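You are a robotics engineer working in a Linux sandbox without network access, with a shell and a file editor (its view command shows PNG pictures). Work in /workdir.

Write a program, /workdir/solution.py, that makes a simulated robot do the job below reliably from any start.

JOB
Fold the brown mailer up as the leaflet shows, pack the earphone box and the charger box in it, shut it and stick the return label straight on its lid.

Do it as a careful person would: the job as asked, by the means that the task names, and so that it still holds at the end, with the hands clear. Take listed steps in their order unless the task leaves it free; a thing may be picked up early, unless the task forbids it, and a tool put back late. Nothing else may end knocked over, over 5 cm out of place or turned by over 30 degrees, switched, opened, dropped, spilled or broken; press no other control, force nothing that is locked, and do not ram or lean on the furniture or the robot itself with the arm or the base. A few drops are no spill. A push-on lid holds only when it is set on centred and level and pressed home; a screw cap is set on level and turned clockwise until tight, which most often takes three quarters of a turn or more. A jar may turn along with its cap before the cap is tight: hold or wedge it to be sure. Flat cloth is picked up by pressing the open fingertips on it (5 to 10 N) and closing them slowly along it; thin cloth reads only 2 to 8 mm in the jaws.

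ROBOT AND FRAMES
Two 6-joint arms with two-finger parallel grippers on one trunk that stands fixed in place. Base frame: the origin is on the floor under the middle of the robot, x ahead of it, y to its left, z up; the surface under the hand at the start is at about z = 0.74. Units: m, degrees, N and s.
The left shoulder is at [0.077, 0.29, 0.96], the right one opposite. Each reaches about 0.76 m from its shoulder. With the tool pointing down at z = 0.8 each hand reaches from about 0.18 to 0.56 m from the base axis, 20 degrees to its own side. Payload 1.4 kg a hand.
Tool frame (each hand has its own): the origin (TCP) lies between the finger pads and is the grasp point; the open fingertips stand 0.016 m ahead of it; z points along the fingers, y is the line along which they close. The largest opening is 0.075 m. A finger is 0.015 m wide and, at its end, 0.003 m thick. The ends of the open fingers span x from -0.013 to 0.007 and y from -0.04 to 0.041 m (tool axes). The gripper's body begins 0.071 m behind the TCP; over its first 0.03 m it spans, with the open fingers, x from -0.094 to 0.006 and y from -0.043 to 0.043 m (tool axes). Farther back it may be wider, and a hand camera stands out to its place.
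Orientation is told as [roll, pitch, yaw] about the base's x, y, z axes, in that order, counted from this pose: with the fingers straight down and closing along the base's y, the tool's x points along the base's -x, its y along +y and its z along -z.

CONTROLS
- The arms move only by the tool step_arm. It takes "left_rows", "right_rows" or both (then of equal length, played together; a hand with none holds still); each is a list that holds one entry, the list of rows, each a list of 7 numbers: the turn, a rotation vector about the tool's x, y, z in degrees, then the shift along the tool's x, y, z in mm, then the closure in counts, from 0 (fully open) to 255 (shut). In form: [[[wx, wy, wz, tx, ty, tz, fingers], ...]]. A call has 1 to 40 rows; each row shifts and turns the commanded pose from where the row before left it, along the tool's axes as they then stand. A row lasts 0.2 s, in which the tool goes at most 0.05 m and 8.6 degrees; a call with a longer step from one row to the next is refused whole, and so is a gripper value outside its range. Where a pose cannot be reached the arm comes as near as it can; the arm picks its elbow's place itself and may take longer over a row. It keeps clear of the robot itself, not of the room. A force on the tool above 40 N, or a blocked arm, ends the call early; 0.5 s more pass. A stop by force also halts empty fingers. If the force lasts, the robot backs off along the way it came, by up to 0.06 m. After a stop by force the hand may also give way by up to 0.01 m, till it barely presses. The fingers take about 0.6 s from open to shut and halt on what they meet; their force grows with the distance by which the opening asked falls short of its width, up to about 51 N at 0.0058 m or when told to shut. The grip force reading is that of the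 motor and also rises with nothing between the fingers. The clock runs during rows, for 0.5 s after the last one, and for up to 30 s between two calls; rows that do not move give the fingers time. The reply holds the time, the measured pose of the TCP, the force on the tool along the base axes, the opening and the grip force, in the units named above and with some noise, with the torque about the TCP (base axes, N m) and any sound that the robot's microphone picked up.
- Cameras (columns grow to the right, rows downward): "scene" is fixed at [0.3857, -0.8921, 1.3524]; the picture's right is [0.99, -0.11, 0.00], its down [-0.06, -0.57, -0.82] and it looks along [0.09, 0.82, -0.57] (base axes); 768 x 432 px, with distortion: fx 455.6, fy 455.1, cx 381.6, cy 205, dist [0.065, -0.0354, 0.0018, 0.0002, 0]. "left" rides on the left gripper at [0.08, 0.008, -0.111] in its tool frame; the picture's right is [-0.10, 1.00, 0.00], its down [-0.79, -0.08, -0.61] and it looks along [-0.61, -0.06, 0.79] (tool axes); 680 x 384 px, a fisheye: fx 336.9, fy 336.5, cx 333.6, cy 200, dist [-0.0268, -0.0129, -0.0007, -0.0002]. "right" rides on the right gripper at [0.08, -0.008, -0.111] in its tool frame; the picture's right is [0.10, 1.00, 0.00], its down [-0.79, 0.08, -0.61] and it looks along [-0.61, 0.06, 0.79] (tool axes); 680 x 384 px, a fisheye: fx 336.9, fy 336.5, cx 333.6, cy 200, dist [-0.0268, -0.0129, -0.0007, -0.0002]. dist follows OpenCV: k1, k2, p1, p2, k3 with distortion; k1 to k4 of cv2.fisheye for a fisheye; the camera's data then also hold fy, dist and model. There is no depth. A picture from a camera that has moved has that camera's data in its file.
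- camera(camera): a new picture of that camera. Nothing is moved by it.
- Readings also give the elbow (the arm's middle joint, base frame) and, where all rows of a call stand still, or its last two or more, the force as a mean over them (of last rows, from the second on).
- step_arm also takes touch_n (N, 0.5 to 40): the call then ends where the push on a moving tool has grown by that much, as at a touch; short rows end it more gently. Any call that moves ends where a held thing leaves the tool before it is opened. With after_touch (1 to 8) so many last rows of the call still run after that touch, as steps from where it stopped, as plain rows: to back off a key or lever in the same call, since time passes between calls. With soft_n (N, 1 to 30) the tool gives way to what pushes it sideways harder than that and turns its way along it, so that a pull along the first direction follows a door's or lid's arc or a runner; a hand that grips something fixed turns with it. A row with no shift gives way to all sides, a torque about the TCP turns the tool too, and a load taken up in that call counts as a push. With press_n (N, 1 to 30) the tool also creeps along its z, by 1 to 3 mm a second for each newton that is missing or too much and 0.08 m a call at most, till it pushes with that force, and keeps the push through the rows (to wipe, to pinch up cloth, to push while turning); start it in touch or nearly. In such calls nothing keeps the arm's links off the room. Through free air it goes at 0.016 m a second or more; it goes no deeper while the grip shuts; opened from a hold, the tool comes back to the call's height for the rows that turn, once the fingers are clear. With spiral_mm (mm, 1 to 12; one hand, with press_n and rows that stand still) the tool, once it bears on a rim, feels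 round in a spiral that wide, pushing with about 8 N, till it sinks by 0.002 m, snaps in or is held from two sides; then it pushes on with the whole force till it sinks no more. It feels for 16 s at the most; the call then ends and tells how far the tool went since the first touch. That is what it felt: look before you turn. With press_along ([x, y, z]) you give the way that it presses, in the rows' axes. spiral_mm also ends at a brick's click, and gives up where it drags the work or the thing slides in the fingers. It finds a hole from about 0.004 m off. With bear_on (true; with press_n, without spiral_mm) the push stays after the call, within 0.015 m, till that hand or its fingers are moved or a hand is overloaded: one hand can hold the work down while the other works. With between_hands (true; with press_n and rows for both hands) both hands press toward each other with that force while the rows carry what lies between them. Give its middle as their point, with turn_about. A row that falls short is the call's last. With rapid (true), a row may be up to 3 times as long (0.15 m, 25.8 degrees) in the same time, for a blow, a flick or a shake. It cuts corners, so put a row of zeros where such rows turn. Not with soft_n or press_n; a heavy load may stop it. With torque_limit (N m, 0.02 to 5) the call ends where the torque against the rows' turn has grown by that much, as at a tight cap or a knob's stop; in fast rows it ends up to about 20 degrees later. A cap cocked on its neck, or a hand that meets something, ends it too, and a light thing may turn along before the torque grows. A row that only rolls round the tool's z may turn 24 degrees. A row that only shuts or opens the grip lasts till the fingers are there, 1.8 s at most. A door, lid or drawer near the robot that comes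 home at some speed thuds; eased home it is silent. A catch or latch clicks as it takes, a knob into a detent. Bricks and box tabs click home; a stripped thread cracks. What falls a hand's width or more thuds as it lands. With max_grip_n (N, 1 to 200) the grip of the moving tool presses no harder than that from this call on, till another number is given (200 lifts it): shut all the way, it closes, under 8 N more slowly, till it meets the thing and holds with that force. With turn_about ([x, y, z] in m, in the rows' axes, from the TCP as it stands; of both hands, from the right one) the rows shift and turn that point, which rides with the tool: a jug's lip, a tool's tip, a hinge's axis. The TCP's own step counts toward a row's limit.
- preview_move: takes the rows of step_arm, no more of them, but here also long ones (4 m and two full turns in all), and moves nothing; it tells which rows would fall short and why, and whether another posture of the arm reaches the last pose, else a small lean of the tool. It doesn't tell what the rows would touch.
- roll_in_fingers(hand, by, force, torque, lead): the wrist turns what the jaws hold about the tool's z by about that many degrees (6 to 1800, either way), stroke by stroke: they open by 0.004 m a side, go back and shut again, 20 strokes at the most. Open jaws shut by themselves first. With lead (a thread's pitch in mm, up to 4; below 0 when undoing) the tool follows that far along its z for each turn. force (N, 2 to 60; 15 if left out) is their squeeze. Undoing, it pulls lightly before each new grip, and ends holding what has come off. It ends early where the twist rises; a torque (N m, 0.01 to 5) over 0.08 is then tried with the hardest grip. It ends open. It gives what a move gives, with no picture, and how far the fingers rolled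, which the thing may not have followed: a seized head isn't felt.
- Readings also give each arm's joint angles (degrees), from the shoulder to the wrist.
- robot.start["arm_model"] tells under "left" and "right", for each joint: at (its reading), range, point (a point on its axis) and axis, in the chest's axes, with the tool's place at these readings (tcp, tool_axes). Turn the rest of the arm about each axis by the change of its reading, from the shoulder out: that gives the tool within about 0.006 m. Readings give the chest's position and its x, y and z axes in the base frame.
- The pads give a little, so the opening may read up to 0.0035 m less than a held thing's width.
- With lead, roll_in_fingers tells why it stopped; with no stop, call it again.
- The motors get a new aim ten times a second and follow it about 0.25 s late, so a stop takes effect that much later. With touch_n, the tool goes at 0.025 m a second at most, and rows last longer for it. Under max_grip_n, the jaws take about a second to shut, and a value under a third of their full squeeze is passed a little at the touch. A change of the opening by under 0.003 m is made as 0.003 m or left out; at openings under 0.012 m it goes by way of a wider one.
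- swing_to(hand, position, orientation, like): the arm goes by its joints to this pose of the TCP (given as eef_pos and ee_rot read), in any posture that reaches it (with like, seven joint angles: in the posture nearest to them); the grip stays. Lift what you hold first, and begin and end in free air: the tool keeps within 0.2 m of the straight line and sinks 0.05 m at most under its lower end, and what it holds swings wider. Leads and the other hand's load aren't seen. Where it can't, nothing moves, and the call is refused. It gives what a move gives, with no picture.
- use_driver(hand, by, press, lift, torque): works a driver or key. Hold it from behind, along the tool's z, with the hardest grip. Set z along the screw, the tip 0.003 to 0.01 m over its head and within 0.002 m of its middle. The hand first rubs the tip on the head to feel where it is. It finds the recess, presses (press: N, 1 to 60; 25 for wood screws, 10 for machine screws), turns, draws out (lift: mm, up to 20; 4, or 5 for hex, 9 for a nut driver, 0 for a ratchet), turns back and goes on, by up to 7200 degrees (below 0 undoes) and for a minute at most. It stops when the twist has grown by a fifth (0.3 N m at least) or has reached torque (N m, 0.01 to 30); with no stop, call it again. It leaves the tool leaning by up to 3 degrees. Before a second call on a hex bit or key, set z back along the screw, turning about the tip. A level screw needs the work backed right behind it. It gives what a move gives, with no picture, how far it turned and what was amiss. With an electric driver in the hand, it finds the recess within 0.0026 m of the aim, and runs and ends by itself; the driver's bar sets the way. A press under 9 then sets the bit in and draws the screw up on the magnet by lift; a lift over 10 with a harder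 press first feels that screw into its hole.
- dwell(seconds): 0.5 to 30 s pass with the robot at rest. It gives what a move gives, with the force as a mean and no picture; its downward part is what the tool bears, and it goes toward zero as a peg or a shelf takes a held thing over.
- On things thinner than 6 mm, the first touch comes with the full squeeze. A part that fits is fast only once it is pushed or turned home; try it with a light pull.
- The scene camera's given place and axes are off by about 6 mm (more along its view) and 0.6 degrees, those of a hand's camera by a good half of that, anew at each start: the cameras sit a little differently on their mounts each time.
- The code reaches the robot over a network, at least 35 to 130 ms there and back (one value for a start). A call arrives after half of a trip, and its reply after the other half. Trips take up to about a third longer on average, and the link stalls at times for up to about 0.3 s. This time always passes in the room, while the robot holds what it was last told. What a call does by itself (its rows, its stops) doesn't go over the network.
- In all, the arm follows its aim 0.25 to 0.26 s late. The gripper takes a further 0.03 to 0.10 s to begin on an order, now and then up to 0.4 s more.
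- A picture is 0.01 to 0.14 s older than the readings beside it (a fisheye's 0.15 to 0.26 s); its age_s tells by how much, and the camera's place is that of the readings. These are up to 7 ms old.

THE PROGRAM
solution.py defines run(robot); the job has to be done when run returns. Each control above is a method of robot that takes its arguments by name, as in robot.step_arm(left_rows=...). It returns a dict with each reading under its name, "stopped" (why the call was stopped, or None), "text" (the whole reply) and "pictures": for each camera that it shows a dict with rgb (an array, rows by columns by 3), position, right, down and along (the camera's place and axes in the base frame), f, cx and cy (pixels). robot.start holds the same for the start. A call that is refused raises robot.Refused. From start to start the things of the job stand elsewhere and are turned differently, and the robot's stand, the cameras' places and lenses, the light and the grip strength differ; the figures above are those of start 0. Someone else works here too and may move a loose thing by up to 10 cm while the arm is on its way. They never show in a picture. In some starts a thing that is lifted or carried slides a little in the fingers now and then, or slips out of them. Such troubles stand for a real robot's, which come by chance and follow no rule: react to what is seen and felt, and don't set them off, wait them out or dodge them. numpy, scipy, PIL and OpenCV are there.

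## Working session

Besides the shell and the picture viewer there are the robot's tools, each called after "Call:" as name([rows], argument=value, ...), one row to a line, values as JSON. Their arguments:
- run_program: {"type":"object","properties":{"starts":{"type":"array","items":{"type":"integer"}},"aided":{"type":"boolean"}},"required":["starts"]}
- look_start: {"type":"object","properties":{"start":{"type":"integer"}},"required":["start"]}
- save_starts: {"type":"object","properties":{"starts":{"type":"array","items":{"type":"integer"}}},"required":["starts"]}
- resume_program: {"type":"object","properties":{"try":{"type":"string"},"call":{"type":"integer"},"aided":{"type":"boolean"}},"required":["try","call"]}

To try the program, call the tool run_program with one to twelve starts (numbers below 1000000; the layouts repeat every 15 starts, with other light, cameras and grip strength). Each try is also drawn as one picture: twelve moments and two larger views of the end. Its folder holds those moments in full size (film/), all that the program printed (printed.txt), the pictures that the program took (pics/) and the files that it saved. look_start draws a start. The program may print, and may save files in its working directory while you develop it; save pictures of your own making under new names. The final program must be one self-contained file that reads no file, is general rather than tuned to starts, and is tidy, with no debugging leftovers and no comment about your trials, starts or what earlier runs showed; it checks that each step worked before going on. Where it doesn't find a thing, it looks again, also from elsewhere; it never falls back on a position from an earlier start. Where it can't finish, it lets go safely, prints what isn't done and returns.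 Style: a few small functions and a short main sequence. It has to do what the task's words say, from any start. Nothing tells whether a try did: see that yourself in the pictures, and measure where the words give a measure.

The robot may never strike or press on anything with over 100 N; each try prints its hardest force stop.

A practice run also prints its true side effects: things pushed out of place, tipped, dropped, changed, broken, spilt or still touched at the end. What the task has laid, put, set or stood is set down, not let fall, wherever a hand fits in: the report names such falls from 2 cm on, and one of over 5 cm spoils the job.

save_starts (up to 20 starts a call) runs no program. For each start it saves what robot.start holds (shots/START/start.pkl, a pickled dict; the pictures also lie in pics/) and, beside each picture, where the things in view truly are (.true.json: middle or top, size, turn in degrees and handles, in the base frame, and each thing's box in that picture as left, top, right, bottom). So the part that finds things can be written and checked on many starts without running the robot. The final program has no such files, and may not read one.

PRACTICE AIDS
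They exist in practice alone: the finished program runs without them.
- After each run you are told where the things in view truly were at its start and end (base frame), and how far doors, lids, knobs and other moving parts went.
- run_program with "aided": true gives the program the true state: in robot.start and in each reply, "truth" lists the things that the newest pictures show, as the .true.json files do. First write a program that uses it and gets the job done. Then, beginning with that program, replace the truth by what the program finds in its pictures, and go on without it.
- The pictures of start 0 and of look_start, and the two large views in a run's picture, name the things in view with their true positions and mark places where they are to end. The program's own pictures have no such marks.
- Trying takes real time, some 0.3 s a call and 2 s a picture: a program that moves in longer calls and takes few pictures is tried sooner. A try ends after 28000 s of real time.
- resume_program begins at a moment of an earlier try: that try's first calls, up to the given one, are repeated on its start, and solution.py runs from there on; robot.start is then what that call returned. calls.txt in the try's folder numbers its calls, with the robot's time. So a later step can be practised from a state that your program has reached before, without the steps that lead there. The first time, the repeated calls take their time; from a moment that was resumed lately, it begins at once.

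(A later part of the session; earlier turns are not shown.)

```bash
cd /workdir && cat job.py main.py dev.py
```

```text
import contextlib
import re
from see import *

# ---------------------------------------------------------------- moving and looking
FAST = dict(speed=45, spin=8)
WIDE = dict(slide=(20, 5), reaches=(40, 30, 20, 12, 8, 5, 4, 4))
FREE = np.zeros(6)


class Hand(Arm):
    """An arm that works at the mailer. In the places given to it, +X is the mailer's side that is its own.

    A waypoint is a pose of the tool with the force and torque that it is to push with there."""

    def __init__(self, start, side):
        super().__init__(start, side)
        self.flip = np.diag([-self.sign, 1, 1.])
        self.box, self.shift = np.eye(4), np.zeros(3)

    def at(self, x, y, z, yaw=0, pitch=0, lean=0, finger=0, push=(0, 0, 0), twist=(0, 0, 0), roll=0, box=None):
        """A waypoint: a fingertip at (x, y, z) mm, the wrist pitched toward the camera and leaning outward."""
        R = rx(roll) @ rz(yaw) @ ry(lean) @ rx(pitch) @ NATURAL
        p = (np.array([x, y, z]) - R @ (6.5, -finger, 16)) * MM
        torque = np.cross(R @ (6.5, -finger, 0) * MM, push) + twist
        box = self.box if box is None else box
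        M, B = pose(self.flip @ R @ np.diag([1, -self.sign, 1]), self.flip @ p), box[:3, :3] @ self.flip
        return box @ M, np.r_[B @ push, -self.sign * B @ torque]

    def over(self, place, z, push=(0, 0, 0), pitch=0):
        """A waypoint z mm over a place on the table, with the tool tilted as far as the reach asks."""
        x, y = place[:2] - self.points[0, :2]
        pitch = max(pitch, np.interp(np.hypot(x, y), [.3, .45, .66], [0, 15, 45]))
        box = on_table(*place[:2], np.degrees(np.arctan2(y, x)) - 90)
        return self.at(0, 0, z, pitch=pitch, push=self.flip @ box[:3, :3].T @ push, box=box)

    def tip(self, finger=0, M=None):
        M = self.now if M is None else M
        return self.flip @ apply(inv(self.box) @ M, (.0065, self.sign * finger * MM, .016)) / MM

    def route(self, waypoints, speed, spin):
        steps, (A, a) = [], (self.goal, self.push)
        for B, b in waypoints:
            count = int(np.ceil(max(np.linalg.norm(B[:3, 3] - A[:3, 3]) / MM / speed, np.linalg.norm(b - a) / 4,
                                    np.degrees(np.linalg.norm(turn_of(B @ inv(A)))) / spin, 1)))
            steps += [(blend(A, B, t), a + (b - a) * t) for t in np.arange(1, count + 1) / count]
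            A, a = B, b
        return steps

    def home(self, aside=.33):
        aside = max(aside, self.sign * self.box[1, 3] + .28)
        return pose(ry(-10) @ DOWN, (.31, self.sign * aside, .97)), FREE

    def stay(self):
        return self.goal, self.push

    def lifted(self, z):
        """The waypoint straight over the present one, with the fingertips at least z mm high."""
        return raised(self.stay(), max(0, z - self.tip()[2]))

    def shifted(self, x, y, z):
        return pose(p=self.box[:3, :3] @ self.flip @ (x, y, z) * MM) @ self.goal, FREE


def on_table(x, y, yaw):
    return pose(rz(yaw), (x, y, TABLE))


def raised(waypoint, by):
    return pose(p=(0, 0, by * MM)) @ waypoint[0], FREE


def counts(opening):
    return int(round(SHUT * (1 - min(opening, 75) / 75)))


def arc(angle):
    """The unit vectors along and across a panel that is folded by this angle: (outward, up) each."""
    c, s = np.cos(np.radians(angle)), np.sin(np.radians(angle))
    return np.array([c, s]), np.array([-s, c])


def require(condition, trouble):
    if not condition:
        raise Failed(trouble)


class Job:
    """The robot, and what it knows of the table and of the mailer's pose and creases."""

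    def __init__(self, robot):
        self.robot, self.site = robot, Site()
        self.hands = self.left, self.right = Hand(robot.start, 'left'), Hand(robot.start, 'right')
        self.white = {name: table_colour(picture) for name, picture in robot.start['pictures'].items()}
        self.box, self.angles, self.done, self.heard, self.stops = np.eye(4), {}, set(), '', []
        self.carried = self.closing = self.grasp = None
        self.again = False

    def call(self, name, **arguments):
        reply = getattr(self.robot, name)(**arguments)
        self.reply = reply  #dev
        self.heard += ''.join(re.findall('heard: .*', reply['text']))
        for hand in self.hands:
            hand.read(reply)
        return reply

    def move(self, paths, speed=30, spin=5., give=.096, **options):
        """Takes each hand along its waypoints, together."""
        steps = {hand: hand.route(waypoints, speed, spin) for hand, waypoints in paths.items()}
        count, done = max(map(len, steps.values())), 0
        while done < count:
            rows, belongs, before = {hand: [] for hand in steps}, [], [dict(vars(hand)) for hand in self.hands]
            try:
                while done < count and len(belongs) < 34:
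                    moves = {hand: hand.advance(*path[min(done, len(path) - 1)], give) for hand, path in steps.items()}
                    self.worst = max(self.worst, *(hand.shortfall for hand in steps))  #dev
                    require(all(hand.shortfall < .04 for hand in steps), 'a place is out of reach')
                    parts = 1 + int(max(max(np.linalg.norm(S[:3, 3]) / .048, np.linalg.norm(turn_of(S)) / .145) for S in moves.values()))
                    belongs += [done] * parts
                    done += 1
                    for hand, S in moves.items():
                        rows[hand] += hand.rows(S, parts)
                reply = self.call('step_arm', **{hand.side + '_rows': [r] for hand, r in rows.items()}, **options)
            except (Failed, self.robot.Refused) as refusal:
                for hand, state in zip(self.hands, before):
                    vars(hand).update(state)
                raise Failed(str(refusal)) from None
            if reply['stopped']:
                for hand in self.hands:
                    steps.setdefault(hand, [hand.stay()])
                    hand.take_up()
                    hand.unsure = True
                if 'left the tool' not in reply['text']:
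                    self.stops += [hand.now for hand in paths]
                    raise Stopped('a move was stopped')
                done = belongs[int(re.search(r'stopped in row (\d+)', reply['text'])[1]) - 1] if 'stopped in row' in reply['text'] else done - 1
            elif 'out of reach' in reply['text']:
                for hand in steps:
                    if hand.side + ' hand out of reach' in reply['text']:
                        hand.guess_aim()

    def go(self, hand, *waypoints, grip=None, **options):
        if grip is not None:
            hand.grip = grip
        self.move({hand: waypoints}, **options)

    def insist(self, hand, waypoints, holder=None, **options):
        """Goes from waypoint to waypoint; the arms stiffen by as much as they are off their places."""
        if holder:
            holder.extra, holder.wanted = holder.extra + holder.wanted - holder.q, holder.q
        for waypoint in waypoints:
            self.move({hand: [waypoint], **({holder: [holder.stay()]} if holder else {})}, **options)
            for h in filter(None, (hand, holder)):
                h.extra = np.clip(h.extra + .7 * (h.wanted - h.q), -EFFORT, EFFORT)

    def relax(self):
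        self.left.extra, self.right.extra = np.zeros((2, 6))

    def swing(self, hand, q):
        """Takes the arm through free air to these joint angles; its commanded pose is then known anew."""
        M = hand.fk(q)
        self.call('swing_to', hand=hand.side, position=M[:3, 3].tolist(), like=np.insert(np.degrees(q), 2, 0).tolist(),
                  orientation=Rotation.from_matrix(M[:3, :3] @ DOWN).as_euler('xyz', degrees=True).tolist())
        hand.take_up()
        hand.aim, hand.wanted, hand.unsure = M, q, False

    def picture(self, name):
        """A new picture, in colours relative to the table's, with the camera's pose."""
        picture, hand = self.robot.camera(camera=name)['pictures'][name], getattr(self, name, None)
        rgb, camera = picture['rgb'] / self.white[name], camera_pose(picture)
        if hand:
            camera = hand.now @ hand.mount
            rgb[hidden(picture, hand)] = np.nan
        return {**picture, 'raw': picture['rgb'], 'rgb': rgb, 'pose': camera}

    def view(self, hand):
        """A picture from a hand that has come to rest."""
        for _ in range(4):
            before = hand.reading
            self.go(hand, hand.stay())
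            if np.linalg.norm((hand.reading - before)[:3, 3]) < 1.5 * MM:
                break
        if not hand.push.any() and not hand.extra.any() and (hand.unsure or np.linalg.norm((hand.now - hand.goal)[:3, 3]) > 9 * MM):
            self.tell(hand, 'DESYNC')  #dev
            with contextlib.suppress(self.robot.Refused):
                self.swing(hand, hand.wanted)
        return self.picture(hand.side)

    def place(self, box):
        """Takes the mailer to lie there, and carries over what each hand had found of its own error."""
        for hand in self.hands:
            hand.box = box @ inv(self.box) @ hand.box
        self.box = box

    def look(self, hand, loose=None, slide=(2, 1), reaches=(16, 10, 6, 4, 4)):
        """Finds the mailer anew, as this hand has to reach for it, and measures the loose creases.

        Each loose crease comes with the degrees that it may be off, or with the angles about which it may stand."""
        picture, loose = self.view(hand), loose or {}
        choices = {name: angles for name, angles in loose.items() if isinstance(angles, tuple)}
        loose = {**loose, **dict.fromkeys(choices, 8)}

        def fit(box, angles):
            return (box, *track(picture, inv(box) @ picture['pose'], angles, loose, (3, .8), slide, reaches))

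        def better(*fits):
            return max(fits, key=lambda f: f[4] * f[5])

        best = fit(self.box, {**self.angles, **{name: angles[0] for name, angles in choices.items()}})
        for name, angles in choices.items():
            best = better(best, *[fit(self.box, {**best[3], name: angle}) for angle in angles[1:]])
        if best[5] < .45 and slide == WIDE['slide']:
            other = fit(find_mailer(picture, best[3], self.box)[1], best[3])
            other = better(other, fit(other[0] @ other[2], best[3]))
            self.note('second guess', best[4:], other[4:], other[0][:2, 3] / MM, heading(other[0]))  #dev
            best = other if other[4] * other[5] > 1.7 * best[4] * best[5] and other[5] > .4 else best
        box, seen, slid, angles, count, share = best
        self.fit = count, share  #dev
        if count < 40 or share < .28:
            return False
        self.place(box @ slid)
        R, tip = self.box[:3, :3], apply(hand.now, (0, 0, .016))
        hand.box = pose(R, tip - R @ apply(seen @ inv(picture['pose']), tip))
        self.angles = angles
        return True

    def watch(self, hand, loose):
        """Measures the loose creases while the other hand is at work, and leaves the mailer's pose as that hand knows it."""
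        known = self.box, self.left.box, self.right.box
        seen = self.look(hand, loose, **WIDE)
        self.box, self.left.box, self.right.box = known
        return seen

    def sight(self, hand, *waypoints, loose=None, grip=None):
        """Goes to a place near the mailer and finds the mailer from there; follows it if it has moved."""
        self.go(hand, *waypoints, grip=grip, speed=38, spin=7)
        for _ in range(3):
            local = inv(hand.box) @ hand.goal
            if not self.look(hand, loose, **WIDE):
                raise Lost('the mailer is not to be seen')
            if np.linalg.norm((hand.box @ local - hand.goal)[:3, 3]) < 18 * MM:
                return
            self.go(hand, (hand.box @ local, FREE))

    def find_anew(self):
        """Looks for the mailer all over the table, with every camera."""
        pictures = [self.picture(name) for name in ('scene', 'left', 'right')]
        score, box = max((find_mailer(picture, self.angles, self.box, 60) for picture in pictures), key=lambda found: found[0])
        self.note('anew %.2f' % score, box[:2, 3] / MM, round(heading(box)), self.where())  #dev
        if score > .35:
            self.place(box)

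    def outline(self):
        """Points on the mailer's edges as it is now folded, in its own frame."""
        return carry(self.angles, OWNER, RIM)[::2]
from ops import *

# ---------------------------------------------------------------- the job
STEPS = [('find the blank', calibrate), ('find the other things', survey), ('lay the blank out', lay_out),
         ('crease the back wall', pry, 'back'), ('crease the front wall', pry, 'front'),
         ('stand the front wall up', fold_front), ('stand the back wall up', fold_back),
         ('turn the right ears in', fold_ears, 'right'), ('turn the left ears in', fold_ears, 'left'),
         ('fold the left side', fold_left_side), ('fold the right side', fold_right_side), ('bring the mailer round', bring_round),
         ('pack the earphone box', pack, 'earphone box'), ('pack the charger box', pack, 'charger box'),
         ('fold the flap', fold_flap), ('fold the wings', fold_wings), ('shut the lid', shut_lid),
         ('take the label', take_label), ('stick the label on', stick_label), ('smooth the label', smooth_label)]


def retreat(job):
    """Sets down what is carried, lets go, and draws the hands back the way their fingers point."""
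    job.relax()
    with contextlib.suppress(Failed):
        if job.carried:
            hand, (name, place, grasp) = job.left, job.carried
            travel(job, on_box(hand, place, grasp, 100), speed=30)
            set_down(job, hand, name, lambda z, down: on_box(hand, place, grasp, z, down))
    job.carried = None
    for hand in job.hands:
        with contextlib.suppress(Failed):
            here = hand.now
            job.go(hand, (here, FREE))
            job.go(hand, (here, FREE), (here, FREE), grip=counts(hand.opening / MM + 14), max_grip_n=200)
            job.go(hand, raised((here @ pose(p=(0, 0, -.07)), FREE), 25), speed=15)
            job.go(hand, hand.lifted(170), hand.home(), grip=OPEN)


def attempt(job, step, *arguments):
    """Does a step, and begins it anew from a safe place if it fails; gives the last trouble, or None."""
    for job.again in (False, True, True)[:job.tries]:  #dev
        try:
            step(job, *arguments)
            return None
        except Failed as failure:
            trouble = str(failure)
            job.failed(trouble)  #dev
            retreat(job)
            if isinstance(failure, Lost):
                job.find_anew()
    return trouble


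def run(robot):
    job = Job(robot)
    for number, (what, *step) in enumerate(STEPS):
        trouble = attempt(job, *step)
        if trouble:
            print(f'Stopped, as {trouble}. Not done:', ', '.join(what for what, *_ in STEPS[number:]))
            return
# development helpers (never part of the final program)
import pickle, os, time, glob, sys, traceback
from main import *
import main
def fmt(): np.set_printoptions(precision=1, suppress=True, linewidth=250)
def things(r): return {t['name']: t for t in r.get('truth', [])}
NAMES={'front wall':'front','back wall':'back','lid':'lid','tuck flap':'flap'}
def short(n):
    n=n.replace('brown mailer ','')
    return NAMES.get(n) or n.replace(' wall top',' top').replace(' wall','').replace('lid wing','wing')
def brief(n): return n.replace('right ','R').replace('left ','L').replace(' ear','e')
LOG=[None]
def log(*a):
    if LOG[0]: return print(*a)
    with open('log.txt','a') as f: print(*a,file=f)
class Dev(Job):
    stops=[]; calls=0; last=0; true={}; truth={}; pic=None; worst=0; tries=3; aided=True; fit=(0,0)
    def call(s, name, **kw):
        s.calls += 1; r = Job.call(s,name,**kw)
        odd = [l[:200] for l in r['text'].split('\n') if not l.startswith(('left_', 'right_', 'chest', 't:','stops so far')) and 'joints allow a turn' not in l and l.strip()]
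        if odd: log('  NOTE', s.calls, r['t'], odd)
        s.last=s.calls
        with open('trace.txt','a') as f:
            for h in s.hands:
                if h.side+'_rows' in kw or kw.get('hand')==h.side: print(s.calls,r['t'],name[:4],sys._getframe(2).f_code.co_name if sys._getframe(2).f_code.co_name!='go' else sys._getframe(3).f_code.co_name,h.side[0],'tip',h.tip(),'goal',h.tip(0,h.goal),'F',h.flip@h.box[:3,:3].T@h.force,'op %.1f'%(h.opening*1000),'q',np.degrees(h.q).round(),file=f)
        return r
    def picture(s,name):
        robot=s.robot
        class Tap:
            def camera(**kw):
                s.calls+=1; r=robot.camera(**kw); s.truth=things(r); s.true={**s.true,**{short(n):t['now'] for n,t in s.truth.items() if 'now' in t}}; return r
        s.robot=Tap
        try: s.pic=Job.picture(s,name)
        finally: s.robot=robot
        p={k:v for k,v in s.pic.items() if k not in('rgb','raw')}; h=getattr(s,name,None)
        pickle.dump(dict(p,t=s.reply['t'],white=s.white[name],name=name,truth=s.truth,box=s.box,hbox=h and h.box,angles=dict(s.angles),opening=h and h.opening,mount=h and h.mount,jpg=cv2.imencode('.jpg',s.pic['raw'][...,::-1],[1,95])[1]),open('shot_%04d.pkl'%s.calls,'wb'))
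        return s.pic
    def move(s,paths,**kw):
        s.worst=0
        try: Job.move(s,paths,**kw)
        finally:
            if s.worst>.002: log('  IK SHORT',s.calls,round(s.worst*1000,1),[(h.side[0],np.degrees(h.wanted).round()) for h in paths])
    def dump(s,tag):
        robot,pic,r=s.robot,s.pic,s.reply; s.robot=s.pic=s.reply=None
        try:
            for f in ('/workdir/state/%s.pkl' % key(r),'state_%04d.pkl'%s.calls): pickle.dump(s, open(f, 'wb'))
        finally: s.robot,s.pic,s.reply=robot,pic,r
        log('==',tag,'resume at',s.last,'t',r['t'])
    def failed(s,trouble):
        log('!! FAILED',s.calls,trouble,[f.name+':%d'%f.lineno for f in traceback.extract_tb(sys.exc_info()[2])][1:])
        s.ang('failed',('scene','left','right')); s.dump('failure')
    def note(s,*a): log(' ',s.calls,*a)
    def where(s):
        m=s.truth.get('brown mailer') or s.truth.get('brown mailer inside')
        return 'true %s %s'%(np.array(m['centre'][:2])*1000,m['yaw']) if m else ''
    def whereis(s,name):
        t=s.truth.get('return label' if name=='label' else name)
        return 'is %s yaw %s tilt %s z %s'%(np.array(t['centre'])*1000,t['yaw'],t.get('tilt'),t.get('foot_top_z')) if t else ''
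    def look(s,hand,loose=None,**kw):
        old=hand.tip(); ok=Job.look(s,hand,loose,**kw)
        log('look',s.calls,hand.side[0],'' if ok else 'BAD',s.fit[0],'%.2f'%s.fit[1],'d',hand.tip()-old,'box',(s.box[:2,3]*1000).round(),'%.0f'%heading(s.box),s.where(),' '.join('%s %.0f(%s)'%(brief(k),s.angles.get(k,0),'%.0f'%s.true.get(k,-99) if k in map(short,s.truth) else '?') for k in loose or {}))
        import tt; cv2.imwrite('look_%04d.jpg'%s.calls,tt.draw(s.pic,inv(hand.box)@hand.now@hand.mount,s.angles))
        return ok
    def tell(s, hand, tag='', finger=0):
        log('%-8s' % tag, s.calls, hand.side[0], 'tip', hand.tip(finger), 'goal', hand.tip(finger,hand.goal), 'F', hand.flip@hand.box[:3, :3].T @ hand.force, 'op %.1f' % (hand.opening * 1000))
    def ang(s, tag='', cams=('scene',)):
        if not s.aided: return
        T = {}
        for c in cams: s.picture(c); T.update(s.truth)
        m = T.get('brown mailer', {}); fresh={short(n) for n in T}
        old=getattr(s,'shown',{}); at=(m.get('centre'), m.get('yaw'), m.get('tilt')); log('  ANG', tag, s.calls, at if at!=old.get('at') and m else '', ' '.join('%s=%.0f' % (brief(n), a) for n, a in sorted(s.true.items()) if n in fresh and abs(a-old.get(n,0)) > 1.5)); s.shown={**old,'at':at,**{n:a for n,a in s.true.items() if n in fresh and abs(a-old.get(n,0))>1.5}}
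        s.truth=T
        return T
def key(r): return '%.1f_%.4f_%.4f' % (r['t'], r['left_eef_pos'][0], r['right_eef_pos'][1])
def begin(robot,cls=Dev):
    fmt(); cv2.setNumThreads(1)
    if robot.start['t'] == 0: s=cls(robot); s.reply=robot.start
    else:
        me = np.array(key(robot.start).split('_'), float)
        f = min(glob.glob('/workdir/state/*.pkl'), key=lambda f: np.abs((np.array(f.split('/')[-1][:-4].split('_'), float) - me) * [.001, 1, 1]).sum())
        log('resume', f, me); s = pickle.load(open(f, 'rb')); s.robot = robot; s.left.read(robot.start); s.right.read(robot.start); s.reply=robot.start; s.calls=s.last
    s.aided='truth' in robot.start
    return s
def steps(s,last=None,tries=3):
    s.tries=tries
    for what,*step in STEPS:
        if what not in s.done:
            t0=time.process_time()
            try: trouble=attempt(s,*step)
            except Exception: log(traceback.format_exc()); print('crash in',what); return
            if trouble: log('GAVE UP',what,trouble); print('gave up:',what,trouble); return
            s.done.add(what); s.dump('DONE %s (cpu %.0f)'%(what,time.process_time()-t0))
        if what==last: return
    log('ALL DONE')
def shot(f):
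    p=pickle.load(open(f,'rb')); p['raw']=cv2.imdecode(p['jpg'],1)[...,::-1].copy(); p['rgb']=p['raw']/p['white']
    if p['mount'] is not None:
        class A: opening=p['opening']; mount=p['mount']
        p['rgb'][hidden(p,A)]=np.nan
    return p
```

```bash
cd /workdir && sed -n 1,370p ops.py
```

```text
from plan import *

# ---------------------------------------------------------------- front wall, back wall and ears
HOLDS = {'left': (205, 35, 26), 'right': (150, 30, 14)}
PRIES = {'back': ((111, 120.5), 1, 64, 26, 8, 3.1), 'front': ((45, -123), -1, 66.5, 21, 3.5, 3.8)}
EARS = {'front': ((-55, 75, 28, -16), (-25, 75, 28, -22), (-6, 75, 28, -26), (20, 75, 35, -24), (50, 75, 44, -16),
                  (80, 60, 44, 16), (105, 60, 44, 18), (130, 60, 42, 24), (158, 60, 35, 24)),
        'back': ((-40, -20, 4, 45), (-10, -20, -10, 48), (20, -30, -10, 48), (50, -40, -8, 42),
                 (80, -45, -5, 40), (105, -45, 0, 40), (130, -45, 6, 40), (158, -45, 8, 40))}


def on_side(hand, z, force=0):
    """The waypoint of both open fingertips on the blank's flat side."""
    x, pitch, _ = HOLDS[hand.side]
    return hand.at(x, 0, z, 90, pitch, push=(0, 0, -force))


def hold(job, hand):
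    """Presses the blank to the table, unless the hand does so already."""
    if not hand.push.any():
        may_tip = job.again and job.angles.get('back', 0) < 50
        job.sight(hand, on_side(hand, 90), loose={'base': (0, 18), 'back': (0, 18)} if may_tip else None, grip=OPEN)
        job.go(hand, *[on_side(hand, z, f) for z, f in ((25, 0), (14, 0), (9, 0), (5, 0), (3, 1), (3, 2), (3, 4), (3, HOLDS[hand.side][2]))], speed=20, give=.135)
        job.angles['back'] = job.angles.get('back', 0) + job.angles.pop('base', 0)


def let_go(job, hand, rise=70):
    job.go(hand, hand.shifted(0, 0, 0), hand.shifted(0, 0, rise))


def prying(hand, wall, z=0, angle=0, down=0, twist=0, beyond=None):
    """The waypoint of a hand with one fingertip in a wall's crease and the other at its cut edge, or wide open and some mm beyond it."""
    edge, side, width, *_ = PRIES[wall]
    way, span = np.array([0, side, 0]), width if beyond is None else 75
    return hand.at(*((*edge, 3 + z) - way * (span - (beyond or 0))), yaw=90, lean=-side * angle, finger=-side * span / 2,
                   push=(0, 0, -down), twist=np.cross(way, (0, 0, twist)))


def grip_wall(job, wall, beyond):
    """Stands the fingers astride a flat wall, shares the push between them and grips; gives the hand's dip and its push."""
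    def at(z=0, **how):
        return prying(hand, wall, z, -dip, **how)

    hand, (_, side, width, press, _, dip) = job.right, PRIES[wall]
    job.sight(hand, at(105, beyond=beyond), at(45, beyond=beyond), grip=OPEN)
    job.go(hand, at(12, beyond=beyond))
    job.look(hand, reaches=(8, 5, 4, 4))
    while press > 13 and hand.room(hand.bent(*at(down=press, twist=-.2))) < -4:
        press -= 2
    job.go(hand, *[at(z, down=f, twist=t, beyond=beyond) for z, f, t in ((8, 0, 0), (5, 0, 0), (2, 0, 0), (0, 2, -.07), (0, 4, -.2))])
    job.go(hand, *[at(down=4, twist=-.2)] * 2, grip=counts(width), max_grip_n=200)
    for _ in range(4):
        job.go(hand, *[at(down=press, twist=-.2)] * 2)
        on_edge = side * hand.box[:3, 0] @ hand.torque / (press * width * MM / 2) + .4
        job.note('dip %.1f on edge %.2f' % (dip, on_edge - .4), press, hand.tip(side * width / 2), hand.tip(-side * width / 2), hand.box[:3, :3].T @ hand.force)  #dev
        if abs(on_edge) < .35:
            break
        dip -= .4 * on_edge
    job.go(hand, hand.stay(), hand.stay(), grip=SHUT, max_grip_n=min(12, .6 * press))
    job.tell(hand, 'edge', side * hand.opening * 500)  #dev
    return dip, press


def is_up(job, wall):
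    job.sight(job.right, job.right.at(130, 0, 110, 70, 20), loose={wall: (16, 2, 45, 80) if job.again else (16, 2)})
    return job.angles[wall] > 9


def pry(job, wall):
    """Grips a flat wall between its crease and its edge and tips the hand over, till the wall stays clear of the table."""
    def at(z=0, angle=0, **how):
        return prying(hand, wall, z, angle - dip, **how)

    hand, (_, side, width, _, beyond, _) = job.right, PRIES[wall]
    hold(job, job.left)
    if job.again and is_up(job, wall):
        return
    for _ in range(3):
        dip, press = grip_wall(job, wall, beyond)
        short, light = width - hand.opening / MM, min(press, 18)
        if short > 7:
            beyond += 2.5 if short > 14 else -2.5
            job.go(hand, at(), at(), at(40), grip=OPEN)
            continue
        job.go(hand, *[at(0, a, down=np.interp(a, [10, 35], [press, light]), twist=.33 * min(1, a / 15)) for a in range(5, 51, 5)], spin=6)
        job.tell(hand, 'top', side * hand.opening * 500)  #dev
        job.go(hand, *[at(0, a, down=light, twist=.33 * (a - 28) / 25) for a in range(48, 27, -5)], spin=6)
        job.go(hand, at(0, 28, down=9), grip=counts(width + 5))
        job.go(hand, at(0, 28), at(60, 23))
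        if is_up(job, wall):
            return
    raise Failed(f'the {wall} wall does not come up')


def on_wall(hand, wall, angle, load=0., out=0., down=0, pitch=16):
    """The waypoint of a finger that hooks a wall (the back wall by a wing, first with this pitch) and pushes it over the base."""
    u, n = arc(angle)
    if wall == 'back':
        way, rim, r, slope, bite = 1, 164, np.interp(angle, [90, 110, 130], [144, 105, 57]), 90 + np.interp(angle, [25, 90, 120], [pitch, pitch / 2 - 8, 0]), 2 + pitch / 13
        x, turned = np.interp(angle, [90, 115], [90, 45]), dict(pitch=slope - 90, lean=np.interp(angle, [60, 120, 140], [28, 38, 25]))
    else:
        way, rim, r, slope, bite = -1, 67, np.interp(angle, [15, 40, 85, 110], [54, 50, 50, 57]), 90, 4
        x, turned = -20, dict(yaw=90, pitch=15, finger=-37.5)
    y, z = (56.5, 1.5) + rim * u - (rim - r) * arc(max(angle, slope))[0] - np.interp(angle, [40, 90], [0, 2]) * n + (out, 0)
    force = load * .26 / (r * MM) * n - np.interp(angle, [45, 90], [bite, 0]) * u * (out == 0) - (0, down)
    return hand.at(x, way * y, z, push=(0, way * force[0], force[1]), **turned)


def fold_wall(job, wall, gap, force, pitch=16):
    """Pushes a wall far over the base, so that it stands about upright when it has sprung back."""
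    def at(angle, load=0., **how):
        return on_wall(hand, wall, angle, load, pitch=pitch, **how)

    hand, first, last, rest = job.right, job.angles[wall], 146, 81
    job.go(hand, raised(at(first, out=gap), 35), at(first, out=gap), at(first, out=gap / 2), at(first), at(first), speed=25, max_grip_n=200)
    job.tell(hand, 'bite', -37.5 * (hand.grip == OPEN))  #dev
    job.go(hand, *[at(a, min(1, (a - first) / (14 + .6 * first))) for a in np.arange(first + 4, last, 6)], at(last, 1), *[at(last, 1, down=10)] * 2, speed=20)
    level = hand.tip()[2]
    job.note('level %.0f' % level)  #dev
    require(level > 13, f'the {wall} wall has slipped off the finger')
    with contextlib.suppress(Stopped):
        for down in range(13, force + 1, 3):
            sunk = level - hand.tip()[2] - .3 * (down - 13)
            job.go(hand, *[at(last + np.clip(sunk, 0, 9) + 3, 1, down=down)] * 2)
    job.tell(hand, 'over %d %.1f' % (down, sunk), -37.5 * (hand.grip == OPEN)); job.ang('', ('left',))  #dev
    job.go(hand, *[at(a, min(1, (a - rest) / 20), out=.1) for a in np.linspace(last, rest, 8)], at(rest, out=12), raised(at(rest, out=12), 60), speed=25)
    job.angles.update({wall: rest, **{f'{side} {wall} ear': -30 if wall == 'front' else -8 for side in HOLDS}})


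def fold_front(job):
    hand = job.right
    pry(job, 'front') if job.again else hold(job, job.left)
    job.sight(hand, hand.at(40, -90, 110, 90, 15), loose={'front': 4}, grip=OPEN)
    if job.angles['front'] < 76:
        fold_wall(job, 'front', 7, 31)
    job.sight(hand, hand.at(120, -20, 130, 70, 20), loose={'front': (81, 55, 25), 'right front ear': 15, 'left front ear': 15})
    require(job.angles['front'] > 68, 'the front wall does not stand')


def fold_back(job):
    def hook(pitch):
        return on_wall(hand, 'back', job.angles['back'], out=10, pitch=pitch)

    hand = job.right
    pry(job, 'back') if job.again else hold(job, job.left)
    job.sight(hand, hand.at(120, 50, 130), hand.at(150, 160, 100, 0, 25, 20), loose={'back': 4}, grip=SHUT)
    pitch = next((pitch for pitch in (16, 21, 26, 31) if hand.room(raised(hook(pitch), 45)[0]) > 10), 36)
    job.note('hook pitch', pitch)  #dev
    if job.angles['back'] < 68:
        job.go(hand, raised(hook(pitch), 45), max_grip_n=200)
        job.look(hand, {'back': 4})
        fold_wall(job, 'back', 10, 13, pitch)
    job.sight(hand, hand.at(220, 80, 185, 0, 18, 20), hand.at(230, 0, 150, 65, 30), hand.at(190, 0, 100, 75, 30), loose={'back': (78, 55, 25), 'lid': 3, 'front': 4})
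    require(job.angles['back'] > 62, 'the back wall does not stand')


def on_ear(hand, end, angle, force=0., out=0, up=0):
    """The waypoint of a fingertip that pushes an ear low down, where its wall is hardly loaded."""
    way, table, (u, n) = (1 if end == 'back' else -1), np.array(EARS[end]), arc(angle)
    x, y = 38 * u - 5 * n
    turned = [np.interp(angle, table[:, 0], column) for column in table.T[1:]]
    return hand.at(90 + x + out, way * (58.5 - y), 10 + up, *turned, push=(force * n[0], -way * force * n[1], 0))


def fold_ears(job, side):
    """Sweeps both ears of a side far in, while the other hand holds the blank."""
    hand, holder = job.hands if side == 'left' else job.hands[::-1]
    if side == 'right':
        shift_for(job, ear_work(job), BEARING, 16)
    hold(job, holder)
    if hand.push.any():
        let_go(job, hand)
    job.sight(hand, hand.at(190, 0, 100, 75, 30), loose={'back': 6, 'front': 4})
    for end in ('back', 'front'):
        def at(angle, force=0., **how):
            return on_ear(hand, end, angle, force, **how)

        first, aside = EARS[end][0][0], 40 * (end == 'back')
        job.go(hand, at(first, out=10 + aside, up=100 - aside), at(first, out=aside, up=40 - aside / 4), at(first), grip=SHUT, speed=35, spin=7, max_grip_n=200)
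        job.go(hand, *[at(a, np.interp(a, [-15, 15], [0, 2])) for a in np.linspace(first, 158, 15)], at(158, 2), spin=6)
        job.ang('ear', (hand.side,))  #dev
        job.go(hand, *[at(a, np.interp(a, [90, 158], [0, 1.8])) for a in (140, 120, 100, 80)], at(80, out=20, up=10), at(80, out=50, up=70), spin=7)
        job.angles[f'{side} {end} ear'] = 80
    ears = {f'{side} {end} ear': (80, 0) for end in EARS}
    job.sight(hand, hand.at(190, 0, 120, 75, 30), loose={'back': (68, 52), 'front': 6, **dict.fromkeys(ears, 8)})
    job.ang('ears', (hand.side,))  #dev


# ---------------------------------------------------------------- side walls

def on_front(hand, wall=90, up=0, down=0):
    """The waypoint of a pinch on the front wall from above."""
    box = hand.box @ pose(p=(0, 0, up * MM)) @ hinged(rx(90 - wall), (0, -56.5, 1.5))
    return hand.at(50, -56.5, 36, 90, 30, push=(0, 0, -down), box=box)


def square_front(job):
    """Pinches the front wall and sets it upright."""
    hand = job.right
    job.sight(hand, on_front(hand, 85, up=70), loose={'back': 8, 'front': 8}, grip=counts(44))
    wall = job.angles['front']
    job.go(hand, on_front(hand, wall, up=40), on_front(hand, wall), on_front(hand, wall), max_grip_n=200)
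    job.go(hand, *[hand.stay()] * 4, grip=SHUT)
    job.go(hand, on_front(hand, wall, down=4), *[on_front(hand, 93, down=6)] * 2, on_front(hand))
    job.go(hand, on_front(hand), on_front(hand), on_front(hand, up=80), grip=counts(44))
    job.angles['front'] = 89


def on_lid(hand, wall=90, out=0, down=0, upright=False):
    """The waypoint of a pinch on the lid from the side."""
    y, z = (56.5, 1.5) + 134 * arc(wall)[0]
    return hand.at(77 + out, y, z + .3 * out, 90, 52, push=(0, 0, -down), roll=0 if upright else wall - 90)


def take_lid(job, hand):
    """Pinches the lid and stands the back wall up by it."""
    job.sight(hand, hand.at(190, 10, 160, 72, 42), on_lid(hand, job.angles['back'], 75, upright=True), loose={'back': 8, 'front': 4}, grip=OPEN)
    wall = job.angles['back']
    job.go(hand, *[on_lid(hand, wall + 3, out, upright=True) for out in (65, 0)], max_grip_n=200)
    job.go(hand, *[on_lid(hand, a) for a in np.linspace((wall + 84) / 2, 84, 5)], grip=SHUT)
    job.tell(hand, 'pinch')  #dev
    require(hand.opening > MM, 'the lid is not held')
    job.angles['back'] = 84


def rising(hand, outer, bend, load=0., out=0, opening=0):
    """The waypoint of a finger that pushes on the inner wall, for these angles of the side's creases."""
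    u, n = arc(outer + bend)
    x, z = (93.3, 1.5) + 70.4 * arc(outer)[0] + 67 * u - 22 * arc(max(outer + bend, 56))[0] - 1.5 * n + (out, 0)
    return hand.at(x, -6, z + out / 8, 0, 35, 45 - .7 * out, -3 - opening / 2, (load * n[0], 0, load * n[1]))


def astride(hand, z, opening, lean=0, inward=0., down=0., out=0):
    """The waypoint of a hand whose outer fingertip lies on the upright side wall."""
    return hand.at(95 + out, -6, z, 0, 35, lean, opening / 2, (-inward, 0, -down))


def tilted(hand, waypoint, tilt, up):
    """The waypoint of a hand that holds the mailer, tilted about the hand's own side and lifted."""
    lifted = pose(p=(0, 0, up * MM)) @ hinged(ry(-hand.sign * tilt), (-hand.sign * 95, 0, 0))
    return hand.box @ lifted @ inv(hand.box) @ waypoint[0], FREE


def raise_side(job, hand, holder, pressed, spot):
    """Lifts the mailer, back to its spot if it has come near the feeder, sets its side down on a finger and pushes that side upright."""
    job.sight(hand, hand.at(250, -6, 105, 0, 35, 45), loose={'back': 4}, grip=SHUT)
    gap = job.site.clearance(spread(np.array([rising(hand, 9, 11, out=out)[0] for out in (35, 18, 0)]), hand_points(0))).min()
    aside = spot @ inv(job.box) if gap < 16 else np.eye(4)
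    job.note('feeder gap %.0f' % gap)  #dev
    held, pressed = (aside @ holder.goal, FREE), (aside @ pressed[0], pressed[1])
    job.place(aside @ job.box)
    job.move({hand: [rising(hand, 9, 11, out=35)], holder: [tilted(holder, held, 4, 52)]}, speed=15, spin=3, max_grip_n=200)
    job.ang('tilt', (hand.side,))  #dev
    job.go(hand, rising(hand, 9, 11, out=10), *[rising(hand, 9, 11)] * 2)
    job.move({hand: [rising(hand, 9, 11, f) for f in (0, 0, .5, 1, 1.5)], holder: [tilted(holder, held, t, 13 * t) for t in (3, 2, 1, 0)] + [pressed]})
    job.go(hand, *[rising(hand, a, 18, 2.2) for a in (15, 24, 33, 42)], speed=20)
    job.tell(hand, 'half', -3); job.ang('', (hand.side,))  #dev
    job.go(hand, *[rising(hand, a, 18, f, opening=width) for a, f, width in (
        (46, 2.3, 25), (50, 2.3, 50), (55, 2.4, 64), (64, 2.4, 64), (73, 2.4, 64), (82, 2.4, 64), (90, 2.4, 64))], speed=20, grip=counts(64))
    job.go(hand, rising(hand, 91, 32, 3, opening=64), rising(hand, 91, 45, 3, opening=64), astride(hand, 55, 64, 45, 3, 1), speed=14)
    job.tell(hand, 'span', 32); job.ang('', (hand.side,))  #dev


def raise_rolled_side(job, hand, holder, pressed, _):
    """Pushes a side upright whose inner wall has been rolled over before."""
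    job.go(holder, pressed)
    job.sight(hand, astride(hand, 130, 75, 45, out=70), loose={hand.side + ' outer': (50, 88)}, grip=OPEN)
    job.go(hand, *[astride(hand, z, 75, 60, inward, out=out) for z, out, inward in ((80, 65, 0), (38, 60, 0), (38, 25, 1), (45, 3, 3))], speed=15, max_grip_n=200)
    job.go(hand, astride(hand, 55, 64, 45, 3, 1), grip=counts(64))


def latch_side(job, hand):
    """Rolls the inner wall over the ears, squeezes the two layers together and drags the tabs down into their slots."""
    names = [f'{hand.side} {name}' for name in ('outer', 'top', 'inner', 'front ear', 'back ear')]
    job.heard = ''
    job.angles.update(zip(names, (50, 50, 80, 88, 88)))
    for z, opening, lean, down in ((55, 64, 30, 2.5), (54, 64, 15, 2.5), (50, 58, 4, 2.5), (42, 50, 0, 2.5), (30, 42, 0, 2), (20, 36, 0, 1), (20, 26, 0, 0), (20, 16, 0, -1)):
        job.go(hand, *[astride(hand, z, opening, lean, 1.5 * (z > 25), down)] * 2, grip=counts(opening))
        if opening in (50, 26): job.tell(hand, 'astride', opening / 2); job.ang('', (hand.side,))  #dev
    job.go(hand, *[astride(hand, 22, 9, down=-1)] * 3, grip=SHUT, max_grip_n=200)
    job.tell(hand, 'squeeze', 5); job.ang('', (hand.side,))  #dev
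    job.go(hand, *[astride(hand, 22, 9)] * 3, max_grip_n=9)
    for down in (11.5, 15, 18.5, 22, 24):
        if job.heard.count('click') < 2:
            with contextlib.suppress(Stopped):
                job.go(hand, astride(hand, 20, 9, down=down), give=.17)
            job.tell(hand, 'press', 5); job.ang('', (hand.side,))  #dev
    job.go(hand, astride(hand, 20, 9))
    require(job.heard.count('click') > 1, f'the {hand.side} tabs have not clicked home')
    job.angles.update(zip(names, (90, 81, 99, 90, 90)))


def grip_side(job, hand):
    """Grips a finished side wall, unless the hand does so already."""
    if hand.grip != SHUT:
        job.sight(hand, hand.at(200, -6, 150, 0, 35, 30), astride(hand, 110, 24, 10), grip=counts(24))
        job.go(hand, astride(hand, 80, 24), astride(hand, 32, 24), astride(hand, 32, 24), speed=20)
        job.go(hand, *[astride(hand, 32, 9)] * 3, grip=SHUT, max_grip_n=200)
    require(5 < hand.opening / MM < 13, 'the side wall is not held')


def leave_side(job, hand):
    z = hand.tip(0, hand.goal)[2]
    job.go(hand, astride(hand, z, 24), astride(hand, z, 24), astride(hand, 110, 24, 10), hand.at(210, -6, 140, 0, 35, 30), grip=counts(24), max_grip_n=200)


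def fold_left_side(job):
    left, right = job.hands
    for hand in job.hands:
        if hand.push.any():
            let_go(job, hand, 100)
    job.go(left, left.home(), **FAST)
    spot = job.box if 'left inner' in job.angles else shift_for(job, side_work(job), BEARING[:4], 8)
    square_front(job)
    take_lid(job, right)
    (raise_rolled_side if 'left inner' in job.angles else raise_side)(job, left, right, on_lid(right, 84, down=8), spot)
    job.go(right, on_lid(right, 92, down=8))
    latch_side(job, left)
    job.angles['back'] = 89
    job.go(left, astride(left, 20, 16), astride(left, 32, 16), grip=counts(20), max_grip_n=200)
    job.go(left, *[astride(left, 32, 9)] * 3, grip=SHUT)
    job.go(right, on_lid(right, 86))
    job.go(right, on_lid(right, 86), on_lid(right, 86, 75, upright=True), right.at(220, 0, 130, 45, 35, 20), grip=counts(40))


def fold_right_side(job):
    left, right = job.hands
    grip_side(job, left)
    (raise_rolled_side if 'right inner' in job.angles else raise_side)(job, right, left, astride(left, 32, 9, down=8), job.box)
    latch_side(job, right)
    job.angles.update(front=89, back=90)
    leave_side(job, right)
    job.go(left, astride(left, 32, 9))


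# ---------------------------------------------------------------- packing
SLOTS = {'earphone box': -31, 'charger box': 31}


def bring_round(job):
    """Carries the open mailer by its side wall to where it can be packed and shut."""
    left, right = job.hands
    grip_side(job, left)
    job.sight(right, right.at(210, -6, 140, 0, 35, 30), loose={'lid': 3})
    job.go(right, right.home(), **FAST)
    target, _ = best_pose(job, closing_work(job), job.outline(), BEARING[:4], CLOSING, BOXES)
    held = inv(job.box) @ left.goal
    job.go(left, *[raised((box @ held, FREE), up) for box, up in ((job.box, 0), (job.box, 30), (target, 30), (target, 8), (target, 0))],
           speed=15, spin=3, max_grip_n=30)
    job.place(target)
    leave_side(job, left)
    job.sight(left, left.stay(), loose={'lid': 3})
    job.closing = target
    require(not strayed(job), 'the mailer has not come round')


def strayed(job):
    return np.linalg.norm(apply(job.box, BEARING[:4]) - apply(job.closing, BEARING[:4]), axis=1).max() > .05


def find_at(job, hand, name, height):
    """The score and the pose of a small box near the fingers whose underside is this many mm over the table."""
    picture, tip = job.view(hand), apply(hand.now, (0, 0, .016))[:2]
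    return find({**picture, 'pose': pose(p=(0, 0, -height * MM)) @ picture['pose']}, name, (tip - .1, tip + .1))


def pack(job, name):
    hand, things, x = job.left, job.site.things, SLOTS[name]
    if strayed(job):
        bring_round(job)
```

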